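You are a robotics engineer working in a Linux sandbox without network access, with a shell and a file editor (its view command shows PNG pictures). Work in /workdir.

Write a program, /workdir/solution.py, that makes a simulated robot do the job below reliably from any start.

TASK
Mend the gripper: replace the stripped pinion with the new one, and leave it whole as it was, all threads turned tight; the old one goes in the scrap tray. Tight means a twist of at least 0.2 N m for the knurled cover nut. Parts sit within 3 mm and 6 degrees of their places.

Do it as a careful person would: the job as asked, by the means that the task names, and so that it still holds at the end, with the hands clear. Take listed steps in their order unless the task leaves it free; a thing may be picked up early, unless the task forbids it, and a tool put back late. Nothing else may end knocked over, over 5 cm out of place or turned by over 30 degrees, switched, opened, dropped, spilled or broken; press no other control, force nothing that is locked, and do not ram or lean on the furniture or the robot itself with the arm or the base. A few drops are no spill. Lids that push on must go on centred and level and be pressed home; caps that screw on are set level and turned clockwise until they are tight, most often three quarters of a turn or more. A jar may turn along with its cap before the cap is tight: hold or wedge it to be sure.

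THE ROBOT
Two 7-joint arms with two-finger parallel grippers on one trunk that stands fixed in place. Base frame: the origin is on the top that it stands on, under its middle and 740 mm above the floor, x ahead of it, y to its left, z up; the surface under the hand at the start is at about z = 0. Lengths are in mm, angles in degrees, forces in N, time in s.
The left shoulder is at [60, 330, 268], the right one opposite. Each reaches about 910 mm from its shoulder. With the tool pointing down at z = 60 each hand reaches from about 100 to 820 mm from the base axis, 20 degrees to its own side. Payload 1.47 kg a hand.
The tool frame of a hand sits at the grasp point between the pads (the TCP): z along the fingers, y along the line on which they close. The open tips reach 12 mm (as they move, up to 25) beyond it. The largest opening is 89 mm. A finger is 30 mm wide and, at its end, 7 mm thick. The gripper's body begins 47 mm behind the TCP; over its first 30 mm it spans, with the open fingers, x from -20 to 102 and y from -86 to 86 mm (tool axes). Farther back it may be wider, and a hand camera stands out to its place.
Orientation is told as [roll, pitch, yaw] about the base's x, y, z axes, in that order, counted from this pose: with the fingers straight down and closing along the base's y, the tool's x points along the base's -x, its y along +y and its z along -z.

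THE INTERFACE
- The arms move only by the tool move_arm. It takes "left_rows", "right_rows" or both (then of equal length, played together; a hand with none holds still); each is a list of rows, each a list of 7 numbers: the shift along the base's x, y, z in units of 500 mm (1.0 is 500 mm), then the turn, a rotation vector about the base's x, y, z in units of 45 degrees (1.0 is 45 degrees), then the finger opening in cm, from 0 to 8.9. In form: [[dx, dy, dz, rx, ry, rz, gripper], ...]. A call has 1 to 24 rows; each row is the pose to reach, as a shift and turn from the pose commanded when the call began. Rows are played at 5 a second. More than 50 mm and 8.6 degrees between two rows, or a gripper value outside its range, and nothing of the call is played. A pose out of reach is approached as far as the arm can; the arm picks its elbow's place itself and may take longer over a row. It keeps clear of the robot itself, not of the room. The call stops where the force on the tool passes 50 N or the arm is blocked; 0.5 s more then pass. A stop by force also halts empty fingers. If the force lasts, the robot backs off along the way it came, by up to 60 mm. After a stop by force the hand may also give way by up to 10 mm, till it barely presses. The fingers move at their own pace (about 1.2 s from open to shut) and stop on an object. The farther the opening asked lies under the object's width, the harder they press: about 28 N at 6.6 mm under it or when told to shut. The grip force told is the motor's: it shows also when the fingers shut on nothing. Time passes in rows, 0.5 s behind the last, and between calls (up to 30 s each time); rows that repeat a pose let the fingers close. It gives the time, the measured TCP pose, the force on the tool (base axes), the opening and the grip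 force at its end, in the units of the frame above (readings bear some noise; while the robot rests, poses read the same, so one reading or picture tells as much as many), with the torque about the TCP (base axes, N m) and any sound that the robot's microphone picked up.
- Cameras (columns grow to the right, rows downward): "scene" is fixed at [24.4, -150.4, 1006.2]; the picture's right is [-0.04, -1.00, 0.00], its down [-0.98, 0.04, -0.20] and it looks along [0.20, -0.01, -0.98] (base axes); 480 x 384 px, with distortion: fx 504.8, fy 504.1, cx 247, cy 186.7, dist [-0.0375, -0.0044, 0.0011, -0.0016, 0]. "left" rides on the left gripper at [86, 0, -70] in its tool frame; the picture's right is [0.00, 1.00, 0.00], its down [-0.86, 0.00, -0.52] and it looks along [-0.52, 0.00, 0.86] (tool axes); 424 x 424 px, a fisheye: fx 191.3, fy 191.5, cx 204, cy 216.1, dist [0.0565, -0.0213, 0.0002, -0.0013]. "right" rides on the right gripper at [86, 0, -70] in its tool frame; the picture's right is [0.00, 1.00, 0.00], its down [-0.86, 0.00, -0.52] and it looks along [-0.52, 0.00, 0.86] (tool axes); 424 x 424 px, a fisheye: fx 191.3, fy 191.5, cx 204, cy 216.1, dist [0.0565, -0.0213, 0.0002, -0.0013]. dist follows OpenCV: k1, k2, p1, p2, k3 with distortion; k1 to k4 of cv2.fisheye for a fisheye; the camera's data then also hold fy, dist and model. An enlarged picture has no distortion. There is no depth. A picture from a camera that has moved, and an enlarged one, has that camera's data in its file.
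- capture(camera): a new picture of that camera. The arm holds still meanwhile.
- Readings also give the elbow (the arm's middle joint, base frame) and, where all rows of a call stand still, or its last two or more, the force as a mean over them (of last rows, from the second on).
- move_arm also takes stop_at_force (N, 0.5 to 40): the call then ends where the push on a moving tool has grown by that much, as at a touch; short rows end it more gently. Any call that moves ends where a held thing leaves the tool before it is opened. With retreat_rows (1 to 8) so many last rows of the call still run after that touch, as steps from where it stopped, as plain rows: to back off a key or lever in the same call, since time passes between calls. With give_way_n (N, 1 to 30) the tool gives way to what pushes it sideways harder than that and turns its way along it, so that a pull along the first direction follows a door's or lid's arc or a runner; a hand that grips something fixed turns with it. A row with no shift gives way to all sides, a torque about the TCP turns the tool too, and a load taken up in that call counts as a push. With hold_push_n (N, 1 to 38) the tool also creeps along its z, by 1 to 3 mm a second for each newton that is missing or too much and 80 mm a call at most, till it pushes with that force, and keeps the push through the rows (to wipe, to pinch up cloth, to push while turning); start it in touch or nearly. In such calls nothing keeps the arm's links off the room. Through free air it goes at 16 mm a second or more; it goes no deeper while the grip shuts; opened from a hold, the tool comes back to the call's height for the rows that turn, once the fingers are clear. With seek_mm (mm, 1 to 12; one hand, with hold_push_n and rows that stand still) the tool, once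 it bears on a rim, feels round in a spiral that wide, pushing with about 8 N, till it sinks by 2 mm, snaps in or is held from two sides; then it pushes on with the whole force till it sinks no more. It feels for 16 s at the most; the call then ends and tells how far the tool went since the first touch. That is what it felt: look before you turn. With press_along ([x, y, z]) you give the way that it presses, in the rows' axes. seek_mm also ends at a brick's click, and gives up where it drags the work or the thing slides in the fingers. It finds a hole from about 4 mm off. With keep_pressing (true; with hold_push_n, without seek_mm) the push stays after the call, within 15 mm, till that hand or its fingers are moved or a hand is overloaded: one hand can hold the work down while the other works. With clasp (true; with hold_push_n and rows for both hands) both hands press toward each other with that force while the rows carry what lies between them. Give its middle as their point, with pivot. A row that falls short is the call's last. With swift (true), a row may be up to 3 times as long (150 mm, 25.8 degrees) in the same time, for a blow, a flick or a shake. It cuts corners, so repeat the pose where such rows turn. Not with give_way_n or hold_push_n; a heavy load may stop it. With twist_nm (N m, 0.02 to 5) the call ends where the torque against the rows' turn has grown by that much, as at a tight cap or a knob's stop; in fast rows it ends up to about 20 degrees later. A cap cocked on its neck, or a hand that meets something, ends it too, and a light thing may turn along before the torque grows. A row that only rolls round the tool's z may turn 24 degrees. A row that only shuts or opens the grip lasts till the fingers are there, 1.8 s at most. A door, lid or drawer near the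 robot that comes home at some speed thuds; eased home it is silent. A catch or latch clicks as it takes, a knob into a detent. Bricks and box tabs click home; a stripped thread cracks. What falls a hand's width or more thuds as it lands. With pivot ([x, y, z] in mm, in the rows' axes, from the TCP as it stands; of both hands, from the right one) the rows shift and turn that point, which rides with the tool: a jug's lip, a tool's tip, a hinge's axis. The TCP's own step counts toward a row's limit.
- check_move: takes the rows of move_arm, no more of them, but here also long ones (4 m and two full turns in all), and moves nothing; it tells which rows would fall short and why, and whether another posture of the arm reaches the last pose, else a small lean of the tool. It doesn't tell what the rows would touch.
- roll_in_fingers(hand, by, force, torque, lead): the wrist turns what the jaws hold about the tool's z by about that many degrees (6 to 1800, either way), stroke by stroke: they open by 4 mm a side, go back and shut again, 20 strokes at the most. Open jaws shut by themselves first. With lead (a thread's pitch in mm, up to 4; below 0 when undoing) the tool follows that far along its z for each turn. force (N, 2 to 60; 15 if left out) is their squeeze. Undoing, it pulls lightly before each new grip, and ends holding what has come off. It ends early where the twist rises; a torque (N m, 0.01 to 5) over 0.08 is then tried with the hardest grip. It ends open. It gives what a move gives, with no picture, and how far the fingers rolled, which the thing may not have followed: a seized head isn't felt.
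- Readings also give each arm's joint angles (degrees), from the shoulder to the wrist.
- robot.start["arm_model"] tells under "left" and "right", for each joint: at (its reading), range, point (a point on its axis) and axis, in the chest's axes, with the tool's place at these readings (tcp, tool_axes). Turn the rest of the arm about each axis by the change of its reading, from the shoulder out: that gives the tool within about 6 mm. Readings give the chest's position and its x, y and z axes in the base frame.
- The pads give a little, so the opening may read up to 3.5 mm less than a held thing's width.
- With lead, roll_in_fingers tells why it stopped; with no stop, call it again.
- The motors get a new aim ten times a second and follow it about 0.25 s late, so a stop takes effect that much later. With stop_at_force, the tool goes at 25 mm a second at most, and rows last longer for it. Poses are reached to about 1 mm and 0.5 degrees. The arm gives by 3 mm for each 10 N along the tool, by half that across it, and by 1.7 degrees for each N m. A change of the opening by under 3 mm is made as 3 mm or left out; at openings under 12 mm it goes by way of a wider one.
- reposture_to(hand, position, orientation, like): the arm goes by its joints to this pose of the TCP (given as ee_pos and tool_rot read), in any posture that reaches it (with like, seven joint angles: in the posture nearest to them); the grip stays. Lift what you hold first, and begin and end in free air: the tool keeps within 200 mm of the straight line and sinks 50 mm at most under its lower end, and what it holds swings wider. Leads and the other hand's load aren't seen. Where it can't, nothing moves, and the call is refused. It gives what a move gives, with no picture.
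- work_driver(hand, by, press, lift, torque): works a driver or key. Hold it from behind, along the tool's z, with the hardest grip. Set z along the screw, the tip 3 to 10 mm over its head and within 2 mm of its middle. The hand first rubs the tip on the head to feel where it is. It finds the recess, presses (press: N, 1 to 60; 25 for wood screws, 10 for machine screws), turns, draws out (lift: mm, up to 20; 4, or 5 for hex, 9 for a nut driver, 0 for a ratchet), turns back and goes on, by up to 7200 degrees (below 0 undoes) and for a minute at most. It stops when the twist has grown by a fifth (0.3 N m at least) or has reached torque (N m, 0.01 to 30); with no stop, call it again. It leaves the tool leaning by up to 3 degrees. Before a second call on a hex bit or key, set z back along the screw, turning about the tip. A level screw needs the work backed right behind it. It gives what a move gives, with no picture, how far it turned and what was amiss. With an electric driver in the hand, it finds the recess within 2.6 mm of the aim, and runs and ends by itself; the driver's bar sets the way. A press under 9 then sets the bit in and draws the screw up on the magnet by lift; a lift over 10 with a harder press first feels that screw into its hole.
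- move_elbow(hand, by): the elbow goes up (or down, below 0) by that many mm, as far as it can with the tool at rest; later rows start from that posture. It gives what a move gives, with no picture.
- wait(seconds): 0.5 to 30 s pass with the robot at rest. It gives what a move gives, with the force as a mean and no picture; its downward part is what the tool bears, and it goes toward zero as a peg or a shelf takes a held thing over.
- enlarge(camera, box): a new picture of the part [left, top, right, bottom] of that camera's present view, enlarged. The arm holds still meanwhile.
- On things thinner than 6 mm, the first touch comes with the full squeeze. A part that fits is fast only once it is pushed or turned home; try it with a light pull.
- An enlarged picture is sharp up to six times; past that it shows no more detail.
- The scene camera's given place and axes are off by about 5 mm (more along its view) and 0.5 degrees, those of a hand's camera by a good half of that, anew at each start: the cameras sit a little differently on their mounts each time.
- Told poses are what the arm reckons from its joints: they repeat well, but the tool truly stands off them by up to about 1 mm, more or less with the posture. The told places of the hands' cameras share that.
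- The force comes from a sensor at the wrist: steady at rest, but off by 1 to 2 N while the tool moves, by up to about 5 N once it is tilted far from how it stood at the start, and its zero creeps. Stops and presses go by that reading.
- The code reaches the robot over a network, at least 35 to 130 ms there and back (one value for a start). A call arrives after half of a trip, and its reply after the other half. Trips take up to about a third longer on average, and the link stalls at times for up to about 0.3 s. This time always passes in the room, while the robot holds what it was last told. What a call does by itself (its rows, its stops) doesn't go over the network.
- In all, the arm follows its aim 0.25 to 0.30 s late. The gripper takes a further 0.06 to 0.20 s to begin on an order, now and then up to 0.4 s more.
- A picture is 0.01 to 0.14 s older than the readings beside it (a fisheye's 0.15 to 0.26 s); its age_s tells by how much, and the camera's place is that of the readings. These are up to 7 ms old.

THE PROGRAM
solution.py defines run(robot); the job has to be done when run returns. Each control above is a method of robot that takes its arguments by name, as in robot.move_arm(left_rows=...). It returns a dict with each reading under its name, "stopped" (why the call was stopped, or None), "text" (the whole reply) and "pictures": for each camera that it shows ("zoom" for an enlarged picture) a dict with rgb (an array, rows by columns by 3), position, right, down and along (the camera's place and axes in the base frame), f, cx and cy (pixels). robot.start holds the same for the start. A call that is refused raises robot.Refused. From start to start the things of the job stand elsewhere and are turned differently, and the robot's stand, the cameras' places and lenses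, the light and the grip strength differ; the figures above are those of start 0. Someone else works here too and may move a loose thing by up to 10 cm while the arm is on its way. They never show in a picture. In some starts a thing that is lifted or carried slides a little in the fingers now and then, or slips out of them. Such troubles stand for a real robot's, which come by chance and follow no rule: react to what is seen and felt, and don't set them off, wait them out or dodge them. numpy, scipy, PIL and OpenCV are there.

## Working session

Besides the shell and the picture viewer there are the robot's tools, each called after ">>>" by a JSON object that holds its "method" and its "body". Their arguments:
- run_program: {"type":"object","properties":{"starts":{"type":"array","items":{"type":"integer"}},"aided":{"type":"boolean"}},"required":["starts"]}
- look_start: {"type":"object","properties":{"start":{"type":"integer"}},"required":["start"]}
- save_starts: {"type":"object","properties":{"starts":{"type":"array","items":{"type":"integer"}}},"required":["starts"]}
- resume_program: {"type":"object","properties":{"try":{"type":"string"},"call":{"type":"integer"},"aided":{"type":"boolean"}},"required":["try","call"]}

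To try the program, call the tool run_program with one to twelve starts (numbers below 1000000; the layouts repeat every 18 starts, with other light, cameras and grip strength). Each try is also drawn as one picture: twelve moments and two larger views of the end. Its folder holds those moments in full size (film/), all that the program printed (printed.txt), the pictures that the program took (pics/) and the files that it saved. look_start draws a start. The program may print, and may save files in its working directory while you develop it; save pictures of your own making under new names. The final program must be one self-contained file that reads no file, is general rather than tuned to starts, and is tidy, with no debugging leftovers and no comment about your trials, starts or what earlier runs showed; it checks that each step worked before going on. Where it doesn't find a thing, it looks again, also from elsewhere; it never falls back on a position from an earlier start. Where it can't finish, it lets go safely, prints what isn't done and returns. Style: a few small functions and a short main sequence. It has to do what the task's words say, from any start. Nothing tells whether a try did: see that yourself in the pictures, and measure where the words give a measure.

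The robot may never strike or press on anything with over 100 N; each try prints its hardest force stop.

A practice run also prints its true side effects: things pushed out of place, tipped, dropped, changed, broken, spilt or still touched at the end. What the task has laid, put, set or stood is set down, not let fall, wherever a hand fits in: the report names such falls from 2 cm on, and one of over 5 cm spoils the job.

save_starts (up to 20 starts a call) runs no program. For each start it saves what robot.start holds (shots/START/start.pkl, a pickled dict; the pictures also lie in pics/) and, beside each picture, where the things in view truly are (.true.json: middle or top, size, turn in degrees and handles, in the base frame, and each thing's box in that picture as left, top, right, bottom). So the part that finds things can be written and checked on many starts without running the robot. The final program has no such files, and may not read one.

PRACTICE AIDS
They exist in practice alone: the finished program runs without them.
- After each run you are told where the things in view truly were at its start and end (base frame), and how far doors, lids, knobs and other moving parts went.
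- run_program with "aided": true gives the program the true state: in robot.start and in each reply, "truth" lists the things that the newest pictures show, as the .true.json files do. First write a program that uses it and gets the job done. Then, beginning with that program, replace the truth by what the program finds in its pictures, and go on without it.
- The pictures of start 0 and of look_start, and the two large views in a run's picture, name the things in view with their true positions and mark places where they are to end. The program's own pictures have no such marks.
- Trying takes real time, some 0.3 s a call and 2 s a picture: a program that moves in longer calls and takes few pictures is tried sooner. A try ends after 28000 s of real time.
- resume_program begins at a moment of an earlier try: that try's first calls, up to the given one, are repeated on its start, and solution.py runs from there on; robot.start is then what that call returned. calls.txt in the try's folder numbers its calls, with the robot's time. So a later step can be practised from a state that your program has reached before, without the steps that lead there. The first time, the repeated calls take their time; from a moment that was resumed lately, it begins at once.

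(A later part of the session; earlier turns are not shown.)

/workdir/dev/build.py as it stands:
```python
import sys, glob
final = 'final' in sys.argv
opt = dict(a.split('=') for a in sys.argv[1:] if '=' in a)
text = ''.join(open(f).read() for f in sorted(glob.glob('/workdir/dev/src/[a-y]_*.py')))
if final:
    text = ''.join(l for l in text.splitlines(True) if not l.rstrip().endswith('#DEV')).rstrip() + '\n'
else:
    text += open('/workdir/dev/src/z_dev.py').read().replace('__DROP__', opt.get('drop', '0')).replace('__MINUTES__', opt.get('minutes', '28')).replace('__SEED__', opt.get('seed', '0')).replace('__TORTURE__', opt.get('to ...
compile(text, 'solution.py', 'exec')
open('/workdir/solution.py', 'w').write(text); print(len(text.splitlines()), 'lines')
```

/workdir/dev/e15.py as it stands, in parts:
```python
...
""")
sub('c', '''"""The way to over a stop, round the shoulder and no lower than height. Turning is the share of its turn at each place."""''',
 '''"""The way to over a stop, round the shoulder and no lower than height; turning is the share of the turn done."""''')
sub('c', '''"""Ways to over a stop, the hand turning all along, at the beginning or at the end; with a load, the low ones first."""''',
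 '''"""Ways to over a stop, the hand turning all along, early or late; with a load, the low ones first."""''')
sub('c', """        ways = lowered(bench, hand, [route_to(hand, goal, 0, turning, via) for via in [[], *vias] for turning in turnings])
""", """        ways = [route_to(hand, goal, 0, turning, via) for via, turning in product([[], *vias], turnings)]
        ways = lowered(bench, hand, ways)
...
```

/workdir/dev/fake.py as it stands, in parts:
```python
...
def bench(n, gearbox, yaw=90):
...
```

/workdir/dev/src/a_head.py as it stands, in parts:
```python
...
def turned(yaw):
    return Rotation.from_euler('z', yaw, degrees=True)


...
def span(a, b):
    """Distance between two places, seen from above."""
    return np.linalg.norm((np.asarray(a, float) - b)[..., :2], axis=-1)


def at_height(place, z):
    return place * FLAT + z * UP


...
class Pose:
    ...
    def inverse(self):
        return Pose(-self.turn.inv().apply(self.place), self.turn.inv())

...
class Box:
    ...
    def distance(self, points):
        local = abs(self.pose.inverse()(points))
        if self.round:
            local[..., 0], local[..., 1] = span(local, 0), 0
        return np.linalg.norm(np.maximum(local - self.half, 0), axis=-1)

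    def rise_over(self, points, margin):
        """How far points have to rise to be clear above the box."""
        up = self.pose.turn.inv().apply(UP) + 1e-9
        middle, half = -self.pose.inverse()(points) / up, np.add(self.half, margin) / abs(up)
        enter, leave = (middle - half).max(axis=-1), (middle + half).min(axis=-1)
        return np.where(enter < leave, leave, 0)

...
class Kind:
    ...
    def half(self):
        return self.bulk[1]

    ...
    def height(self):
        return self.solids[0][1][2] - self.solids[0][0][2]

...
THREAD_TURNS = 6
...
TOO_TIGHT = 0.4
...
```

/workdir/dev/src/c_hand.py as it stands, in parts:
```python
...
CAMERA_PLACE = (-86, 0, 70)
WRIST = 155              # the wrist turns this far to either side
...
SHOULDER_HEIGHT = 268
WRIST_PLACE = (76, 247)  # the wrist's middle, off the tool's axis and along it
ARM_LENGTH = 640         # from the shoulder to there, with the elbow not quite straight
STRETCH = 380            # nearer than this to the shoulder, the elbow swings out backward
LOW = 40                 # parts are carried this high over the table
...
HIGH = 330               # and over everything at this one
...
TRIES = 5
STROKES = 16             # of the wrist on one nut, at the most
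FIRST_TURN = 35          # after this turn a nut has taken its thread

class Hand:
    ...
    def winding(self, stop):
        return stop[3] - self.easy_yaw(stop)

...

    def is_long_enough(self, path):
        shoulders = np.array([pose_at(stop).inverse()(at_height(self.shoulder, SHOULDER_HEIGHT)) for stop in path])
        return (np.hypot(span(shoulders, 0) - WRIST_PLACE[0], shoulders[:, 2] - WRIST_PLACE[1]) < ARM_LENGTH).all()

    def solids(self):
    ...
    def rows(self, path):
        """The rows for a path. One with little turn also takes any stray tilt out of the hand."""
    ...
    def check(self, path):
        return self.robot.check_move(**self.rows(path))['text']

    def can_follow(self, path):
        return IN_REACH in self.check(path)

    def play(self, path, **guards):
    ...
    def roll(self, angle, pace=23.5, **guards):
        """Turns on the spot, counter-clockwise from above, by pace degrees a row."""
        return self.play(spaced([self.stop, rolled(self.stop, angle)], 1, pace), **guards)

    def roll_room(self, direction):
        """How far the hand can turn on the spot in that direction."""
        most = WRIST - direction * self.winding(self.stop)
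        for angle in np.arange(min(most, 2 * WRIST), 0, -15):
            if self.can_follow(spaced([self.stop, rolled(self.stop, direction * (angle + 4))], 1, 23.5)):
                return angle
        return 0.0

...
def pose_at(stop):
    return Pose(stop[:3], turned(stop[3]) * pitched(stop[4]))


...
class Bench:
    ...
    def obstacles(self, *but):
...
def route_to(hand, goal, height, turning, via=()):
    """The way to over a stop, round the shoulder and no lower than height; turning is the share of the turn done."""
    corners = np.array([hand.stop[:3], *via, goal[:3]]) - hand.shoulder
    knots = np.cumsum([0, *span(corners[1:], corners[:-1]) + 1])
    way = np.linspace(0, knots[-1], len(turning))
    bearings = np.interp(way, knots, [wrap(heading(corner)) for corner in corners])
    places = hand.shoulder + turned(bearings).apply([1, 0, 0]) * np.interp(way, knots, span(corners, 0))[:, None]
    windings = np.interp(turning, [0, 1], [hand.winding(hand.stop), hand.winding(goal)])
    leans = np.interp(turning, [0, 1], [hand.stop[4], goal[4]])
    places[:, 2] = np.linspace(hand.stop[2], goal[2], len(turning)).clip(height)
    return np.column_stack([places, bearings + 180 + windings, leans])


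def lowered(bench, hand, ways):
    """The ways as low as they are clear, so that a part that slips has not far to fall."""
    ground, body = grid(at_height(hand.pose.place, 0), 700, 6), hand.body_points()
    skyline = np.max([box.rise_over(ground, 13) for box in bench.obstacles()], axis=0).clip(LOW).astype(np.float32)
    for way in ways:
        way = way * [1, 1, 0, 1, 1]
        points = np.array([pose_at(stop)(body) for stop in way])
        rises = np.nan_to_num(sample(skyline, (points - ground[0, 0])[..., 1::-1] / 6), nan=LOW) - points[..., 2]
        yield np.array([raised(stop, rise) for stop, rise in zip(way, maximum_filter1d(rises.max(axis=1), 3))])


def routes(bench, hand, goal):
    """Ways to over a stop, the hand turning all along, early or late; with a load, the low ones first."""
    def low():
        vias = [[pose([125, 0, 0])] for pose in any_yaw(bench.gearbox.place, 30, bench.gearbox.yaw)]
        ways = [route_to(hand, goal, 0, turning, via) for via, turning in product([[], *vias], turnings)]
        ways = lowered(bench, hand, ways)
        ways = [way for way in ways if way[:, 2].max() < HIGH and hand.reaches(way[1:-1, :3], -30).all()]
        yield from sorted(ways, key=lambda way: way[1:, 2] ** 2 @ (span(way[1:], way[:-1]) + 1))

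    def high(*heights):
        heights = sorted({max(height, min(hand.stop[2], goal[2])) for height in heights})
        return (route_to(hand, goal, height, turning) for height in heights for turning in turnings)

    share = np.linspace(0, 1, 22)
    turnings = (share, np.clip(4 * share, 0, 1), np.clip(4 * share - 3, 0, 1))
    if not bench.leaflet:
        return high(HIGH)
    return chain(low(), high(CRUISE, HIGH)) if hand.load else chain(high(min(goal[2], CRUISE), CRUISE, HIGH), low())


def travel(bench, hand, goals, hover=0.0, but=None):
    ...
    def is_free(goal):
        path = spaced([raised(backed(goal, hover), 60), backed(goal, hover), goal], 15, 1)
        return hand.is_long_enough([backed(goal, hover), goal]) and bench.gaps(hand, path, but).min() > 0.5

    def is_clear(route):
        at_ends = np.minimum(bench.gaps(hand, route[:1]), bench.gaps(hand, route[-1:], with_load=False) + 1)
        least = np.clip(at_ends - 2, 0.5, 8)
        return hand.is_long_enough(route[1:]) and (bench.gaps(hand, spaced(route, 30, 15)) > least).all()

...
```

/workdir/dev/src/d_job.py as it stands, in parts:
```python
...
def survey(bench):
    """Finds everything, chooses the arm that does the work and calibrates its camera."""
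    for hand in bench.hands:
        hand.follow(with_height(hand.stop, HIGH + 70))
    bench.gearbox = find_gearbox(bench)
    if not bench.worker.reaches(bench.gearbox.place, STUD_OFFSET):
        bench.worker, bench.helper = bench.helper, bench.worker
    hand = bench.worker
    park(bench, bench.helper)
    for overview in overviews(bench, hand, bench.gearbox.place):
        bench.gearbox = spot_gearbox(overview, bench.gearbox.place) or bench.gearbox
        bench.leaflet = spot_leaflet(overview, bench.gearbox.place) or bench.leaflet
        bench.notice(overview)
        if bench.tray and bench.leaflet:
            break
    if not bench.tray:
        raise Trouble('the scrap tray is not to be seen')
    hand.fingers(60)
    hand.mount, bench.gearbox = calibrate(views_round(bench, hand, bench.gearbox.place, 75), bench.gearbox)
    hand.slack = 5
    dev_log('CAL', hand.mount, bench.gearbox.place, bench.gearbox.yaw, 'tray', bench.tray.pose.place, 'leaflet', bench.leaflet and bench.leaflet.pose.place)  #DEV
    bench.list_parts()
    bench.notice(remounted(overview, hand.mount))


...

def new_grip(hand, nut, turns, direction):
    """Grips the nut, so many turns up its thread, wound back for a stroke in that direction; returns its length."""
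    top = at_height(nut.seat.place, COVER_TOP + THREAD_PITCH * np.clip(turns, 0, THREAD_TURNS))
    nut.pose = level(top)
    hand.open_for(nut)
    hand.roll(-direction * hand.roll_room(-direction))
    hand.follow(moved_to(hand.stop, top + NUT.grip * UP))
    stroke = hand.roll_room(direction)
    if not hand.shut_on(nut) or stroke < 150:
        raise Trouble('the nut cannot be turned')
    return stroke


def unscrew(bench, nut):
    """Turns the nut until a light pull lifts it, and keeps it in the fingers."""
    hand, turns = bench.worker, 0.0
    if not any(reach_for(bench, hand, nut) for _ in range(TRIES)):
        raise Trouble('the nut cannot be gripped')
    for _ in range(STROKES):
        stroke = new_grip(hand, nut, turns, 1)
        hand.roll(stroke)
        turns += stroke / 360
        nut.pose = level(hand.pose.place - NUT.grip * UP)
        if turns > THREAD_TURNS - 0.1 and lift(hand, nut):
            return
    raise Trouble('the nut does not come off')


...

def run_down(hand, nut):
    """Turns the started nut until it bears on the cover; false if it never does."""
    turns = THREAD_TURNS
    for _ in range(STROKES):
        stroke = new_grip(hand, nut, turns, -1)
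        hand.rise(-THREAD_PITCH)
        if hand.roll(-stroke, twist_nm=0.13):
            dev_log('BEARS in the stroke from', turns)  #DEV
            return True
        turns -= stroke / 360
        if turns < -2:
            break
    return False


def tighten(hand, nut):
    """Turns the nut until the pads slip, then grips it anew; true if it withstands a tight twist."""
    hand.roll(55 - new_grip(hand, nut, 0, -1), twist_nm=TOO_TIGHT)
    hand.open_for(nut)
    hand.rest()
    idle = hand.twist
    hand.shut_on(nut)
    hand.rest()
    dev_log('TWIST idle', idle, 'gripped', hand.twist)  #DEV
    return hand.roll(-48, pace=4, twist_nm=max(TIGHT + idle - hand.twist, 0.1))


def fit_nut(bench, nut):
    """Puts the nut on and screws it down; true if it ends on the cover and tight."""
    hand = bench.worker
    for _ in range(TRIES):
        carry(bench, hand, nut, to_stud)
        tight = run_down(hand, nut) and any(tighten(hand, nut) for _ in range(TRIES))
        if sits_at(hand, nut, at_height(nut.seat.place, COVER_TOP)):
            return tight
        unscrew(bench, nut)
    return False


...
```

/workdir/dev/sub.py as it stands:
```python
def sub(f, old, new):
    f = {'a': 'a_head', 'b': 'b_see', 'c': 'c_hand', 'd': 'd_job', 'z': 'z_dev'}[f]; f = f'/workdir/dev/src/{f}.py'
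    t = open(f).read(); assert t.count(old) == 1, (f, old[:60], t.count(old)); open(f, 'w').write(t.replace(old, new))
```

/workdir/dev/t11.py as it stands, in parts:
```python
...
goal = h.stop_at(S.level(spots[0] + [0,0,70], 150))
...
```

```bash
cd /workdir/dev; cat > e16.py <<'EOF'
from sub import sub
from e10 import cut
sub('c', """STRETCH = 380 """, """ARM_LINKS = (298, 349)   # upper arm and forearm
LEAST_BEND = 20          # between forearm and tool; a straighter wrist may flip over
STRETCH = 380 """)
sub('c', """STROKES = 16             # of the wrist on one nut, at the most
""", "")
sub('c', """    def is_long_enough(self, path):
        shoulders = np.array([pose_at(stop).inverse()(at_height(self.shoulder, SHOULDER_HEIGHT)) for stop in path])
        return (np.hypot(span(shoulders, 0) - WRIST_PLACE[0], shoulders[:, 2] - WRIST_PLACE[1]) < ARM_LENGTH).all()
""", """    def is_at_ease(self, path):
        \"\"\"Whether the arm is long enough for the stops and its wrist stays bent at them.\"\"\"
        shoulders = np.array([pose_at(stop).inverse()(at_height(self.shoulder, SHOULDER_HEIGHT)) for stop in path])
        aside, above = span(shoulders, 0) - WRIST_PLACE[0], shoulders[:, 2] - WRIST_PLACE[1]
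        length, (upper, fore) = np.hypot(aside, above), ARM_LINKS
        fold = np.arccos(np.clip((fore ** 2 + length ** 2 - upper ** 2) / (2 * fore * length), -1, 1))
        return (length < ARM_LENGTH).all() and (np.degrees(np.arctan2(aside, above) - fold) > LEAST_BEND).all()
""")
sub('c', "hand.is_long_enough([backed", "hand.is_at_ease([backed")
sub('c', "hand.is_long_enough(route[1:])", "hand.is_at_ease(route[1:])")
sub('c', """        return self.robot.check_move(**self.rows(path))['text']
""", """        try:
            return self.robot.check_move(**self.rows(path))['text']
        except self.robot.Refused as refusal:
            return str(refusal)
""")
sub('c', """    def roll_room(self, direction):
        \"\"\"How far the hand can turn on the spot in that direction.\"\"\"
        most = WRIST - direction * self.winding(self.stop)
        for angle in np.arange(min(most, 2 * WRIST), 0, -15):
""", """    def roll_room(self, direction, posts):
        \"\"\"How far the hand can turn on the spot in that direction, its camera staying well off the posts.\"\"\"
        angles = np.arange(0, np.clip(WRIST - direction * self.winding(self.stop), 1, 2 * WRIST))
        cameras = self.stop[:3] + turned(self.stop[3] + direction * angles).apply(CAMERA_PLACE)
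        gaps = np.min([post.distance(cameras) for post in posts], axis=0)
        for angle in np.arange(min(angles[gaps < min(gaps[0], 42)], default=angles[-1]), 1, -15):
""")
sub('c', """    \"\"\"The way to over a stop, round the shoulder and no lower than height; turning is the share of the turn done.\"\"\"
""", """    \"\"\"The way to over a stop, round the shoulder and no lower than height.

    Turning tells for each place the shares of the turn that is done, of the first lean and of the last one.
    \"\"\"
    done, first_lean, last_lean = turning
""")
sub('c', "way = np.linspace(0, knots[-1], len(turning))", "way = np.linspace(0, knots[-1], len(done))")
sub('c', """    windings = np.interp(turning, [0, 1], [hand.winding(hand.stop), hand.winding(goal)])
    leans = np.interp(turning, [0, 1], [hand.stop[4], goal[4]])
    places[:, 2] = np.linspace(hand.stop[2], goal[2], len(turning)).clip(height)
    return np.column_stack([places, bearings + 180 + windings, leans])
""", """    windings = np.interp(done, [0, 1], [hand.winding(hand.stop), hand.winding(goal)])
    places[:, 2] = np.linspace(hand.stop[2], goal[2], len(done)).clip(height)
    return np.column_stack([places, bearings + 180 + windings, first_lean * hand.stop[4] + last_lean * goal[4]])
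""")
sub('c', """    turnings = (share, np.clip(4 * share, 0, 1), np.clip(4 * share - 3, 0, 1))
""", """    early, middle, late = np.clip([4 * share, 2 * share - 0.5, 4 * share - 3], 0, 1)
    turnings = [(done, 1 - done, done) for done in (share, early, late)]
    if hand.stop[4] or goal[4]:
        turnings.append((middle, 1 - early, late))
""")
sub('c', "the hand turning all along, early or late; with a load", "the hand turning all along, early, late or upright; with a load")
sub('c', """    skyline = np.max([box.rise_over(ground, 13) for box in bench.obstacles()], axis=0).clip(LOW).astype(np.float32)
""", """    hurdles = [box for box in bench.obstacles() if box.half[2] < HIGH]
    skyline = np.max([box.rise_over(ground, 13) for box in hurdles], axis=0).clip(LOW).astype(np.float32)
""")
sub('d', """def new_grip(hand, nut, turns, direction):
    \"\"\"Grips the nut, so many turns up its thread, wound back for a stroke in that direction; returns its length.\"\"\"
""", """def new_grip(bench, nut, turns, direction):
    \"\"\"Grips the nut, so many turns up its thread, wound back for a stroke in that direction; returns its length.\"\"\"
    hand = bench.worker
""")
sub('d', "hand.roll_room(-direction))", "hand.roll_room(-direction, bench.posts))")
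sub('d', "stroke = hand.roll_room(direction)\n", "stroke = hand.roll_room(direction, bench.posts)\n")
sub('d', "stroke < 150:", "stroke < 55:")
sub('d', """    for _ in range(STROKES):
        stroke = new_grip(hand, nut, turns, 1)
""", """    while turns < 2 * THREAD_TURNS:
        stroke = new_grip(bench, nut, turns, 1)
""")
sub('d', """def run_down(hand, nut):""", """def run_down(bench, nut):""")
sub('d', """    turns = THREAD_TURNS
    for _ in range(STROKES):
        stroke = new_grip(hand, nut, turns, -1)
""", """    hand, turns = bench.worker, THREAD_TURNS
    while turns > -2:
        stroke = new_grip(bench, nut, turns, -1)
""")
sub('d', """        if turns < -2:
            break
""", "")
sub('d', """def tighten(hand, nut):""", """def tighten(bench, nut):""")
sub('d', """    hand.roll(55 - new_grip(hand, nut, 0, -1), twist_nm=TOO_TIGHT)
""", """    hand = bench.worker
    hand.roll(54 - new_grip(bench, nut, 0, -1), twist_nm=TOO_TIGHT)
""")
sub('d', "run_down(hand, nut) and any(tighten(hand, nut)", "run_down(bench, nut) and any(tighten(bench, nut)")
EOF
python3 e16.py; python3 build.py; awk 'length > 120 && !/#DEV$/ {print FILENAME":"FNR":"$0}' src/[a-d]*.py; cat t11.py; cat t13.py; cat fake.py; head -20 e10.py
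```

```text
1708 lines
from fake import *
import time
np.set_printoptions(precision=0, suppress=True, linewidth=200)
b = bench(7, (255,-30), 90)
h = b.worker
print(b.gearbox.yaw, b.tray and b.tray.pose.place, b.leaflet and b.leaflet.pose.place)
nut = b.nuts[0]
h.pose = S.level(nut.seat.place + [0,0,25], 150); h.stop = h.stop_at(h.pose); h.load = nut; h.width = 25; h.hold = S.level([0,0,-14.5])
t=time.time()
spots = S.free_spots(b, [h], h.pose.place); print(spots, time.time()-t)
goal = h.stop_at(S.level(spots[0] + [0,0,70], 150))
t=time.time()
for k, r in enumerate(S.routes(b, h, goal)):
    g = b.gaps(h, S.spaced(r, 30, 15)); 
    print(k, r[:,2], (g > np.clip(b.gaps(h, r[:1]) - 2, 0.5, 8)).all(), round(time.time()-t,1))
    if k>4: break
from t12 import *
import sys
rng = np.random.default_rng(0)
b = bench(7, (255,-30), 90); h = b.worker
for p in b.parts: p.pose = None
S.ranked = lambda bench, hand, poses, but=None: [s for s in map(hand.stop_at, poses) if abs(hand.winding(s)) < S.WRIST]
S.righting = lambda *a: (0,)
def free(g, part):
    near = S.backed(g, 50)
    return b.gaps(h, [g], part).min() > .5 and h.is_long_enough([near, g]) and b.gaps(h, S.spaced([S.raised(near, 60), near, g], 15, 1), part).min() > .5
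solid = S.boxes_at(b.gearbox, S.GEARBOX_SOLIDS) + b.posts; b.tray = None
for part, tilt in [(b.nuts[0], 0), (b.nuts[0], 90), (b.nuts[0], 180), (b.old, 0), (b.old, 122), (b.cover, 0), (b.cover, 180)]:
    k = part.kind; res = collections.Counter(); bad = []
    t = time.time()
    while sum(res.values()) < 24:
        xy = rng.uniform([-130,-130],[130,130]) if k is not S.COVER else rng.uniform([-160,-160],[160,160]); yaw = rng.uniform(0,360)
        pose = S.Pose(b.gearbox([*xy, 0]), S.turned(yaw) * S.pitched(tilt))
        pose.place[2] -= k.lowest(pose)
        pts = np.concatenate([x.points() for x in S.boxes_at(pose, k.solids)]) if k is S.COVER else np.concatenate([pose(c) for c in k.pieces])
        if solid[0].distance(pts).min() <= 0: pose.place[2] += 8.1; pts = pts + [0,0,8.1]
        d = min(x.distance(pts).min() for x in solid[1:])
        if not (0 < d and (abs(xy) < np.add([93, 58], 1.5 * k.half[1])).all()): continue
        part.pose = pose; r = 'none'
        for anyhow, part.makeshift in S.product((0, 1), dict.fromkeys([k.bulk] if tilt > 40 else [k.solids[-1], k.bulk])):
            h.opening = h.width = part.width + 10
            if any(free(g, part) for g in S.leaning_grips(b, h, part, anyhow)):
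                r = f'any{anyhow} w{part.width}'; break
        res[r] += 1
        if r == 'none': bad.append((*xy.round().tolist(), round(d)))
    part.pose = None
    print(k.name, tilt, dict(res), bad, round(time.time()-t), flush=True)
import pickle, os, numpy as np
os.chdir('/tmp')
import importlib.util
spec = importlib.util.spec_from_file_location('S', '/workdir/solution.py'); S = importlib.util.module_from_spec(spec)
import sys; sys.modules['S'] = S; spec.loader.exec_module(S)
class Fake:
    class Refused(Exception): pass
    def __init__(s, n): s.start = pickle.load(open(f'/workdir/shots/{n}/start.pkl', 'rb'))
def bench(n, gearbox, yaw=90):
    b = S.Bench(Fake(n)); b.gearbox = S.level([*gearbox, 101], yaw); b.list_parts()
    pic = b.robot.start['pictures']
    for name in ('scene', 'left'):
        b.tray = S.spot_tray(pic[name], b.gearbox.place) or b.tray
        b.leaflet = S.spot_leaflet(pic[name], b.gearbox.place) or b.leaflet
    for h in b.hands: h.slack = 5
    return b
from sub import sub
import re
def cut(f, start, end, new):
    f = {'a': 'a_head', 'b': 'b_see', 'c': 'c_hand', 'd': 'd_job', 'z': 'z_dev'}[f]; f = f'/workdir/dev/src/{f}.py'
    t = open(f).read(); i = t.index(start); j = t.index(end, i); open(f, 'w').write(t[:i] + new + t[j:])
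if __name__ == '__main__':
  cut('b', 'def spot_leaflet', 'def image_normals', '''def spot_leaflet(pic, centre):
    """The standing leaflet, from the straight edge of its sheet that rests on the table and faces the camera."""
    feet = []
    for hull in TopView(pic, at_height(centre, 0), half=600).hulls(PAPER_TINT)[:1]:
        for gaze in any_yaw(at_height(pic['position'], 0), 1):
            back, along, _ = gaze.inverse()(np.pad(hull, ((0, 0), (0, 1)))).T
            ends = along[back < back.min() + 12]
            if back.min() > 50 and abs(np.ptp(ends) - 2 * LEAFLET_HALF[1]) < 50:
                feet.append((back.min() + np.ptp(ends), gaze * level([back.min() + 3, (ends.min() + ends.max()) / 2, 0])))
    for _, foot in sorted(feet, key=lambda foot: -foot[0]):
        return Box(foot * leaning(LEAFLET_LEAN) * level([LEAFLET_HALF[0], 0, LEAFLET_HALF[2]]), LEAFLET_HALF)
    return None
```

```bash
cd /workdir/dev; ls; ls src; wc -l src/*; cat build.py; sed -i 's/is_long_enough/is_at_ease/g' t13.py
```

```text
base.py
build.py
e10.py
e11.py
e12.py
e13.py
e14.py
e15.py
e16.py
e2.py
e3.py
e4.py
e5.py
e6.py
e7.py
e8.py
e9.py
elb.py
exp
fake.py
kin.py
lg.sh
lib0.py
m1.png
m11.npy
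m2.png
mont.py
scenes0.png
scenes1.png
see.py
src
src_bak_023
src_bak_026
src_bak_027
src_bak_033
src_bak_034
src_bak_035
src_bak_037
src_bak_038
src_v1
sub.py
t1.py
t10.py
t11.py
t12.py
t13.py
t14.py
t15.py
t16.py
t17.py
t18.py
t19.py
t2.py
t3.py
t4.py
t5.py
t6.py
t7.py
t8.py
t9.py
unused.py
v.py
vis.py
a_head.py
b_see.py
c_hand.py
d_job.py
z_dev.py
  253 src/a_head.py
  281 src/b_see.py
  437 src/c_hand.py
  583 src/d_job.py
  154 src/z_dev.py
 1708 total
import sys, glob
final = 'final' in sys.argv
opt = dict(a.split('=') for a in sys.argv[1:] if '=' in a)
text = ''.join(open(f).read() for f in sorted(glob.glob('/workdir/dev/src/[a-y]_*.py')))
if final:
    text = ''.join(l for l in text.splitlines(True) if not l.rstrip().endswith('#DEV')).rstrip() + '\n'
else:
    text += open('/workdir/dev/src/z_dev.py').read().replace('__DROP__', opt.get('drop', '0')).replace('__MINUTES__', opt.get('minutes', '28')).replace('__SEED__', opt.get('seed', '0')).replace('__TORTURE__', opt.get('torture', '0'))
compile(text, 'solution.py', 'exec')
open('/workdir/solution.py', 'w').write(text); print(len(text.splitlines()), 'lines')
```

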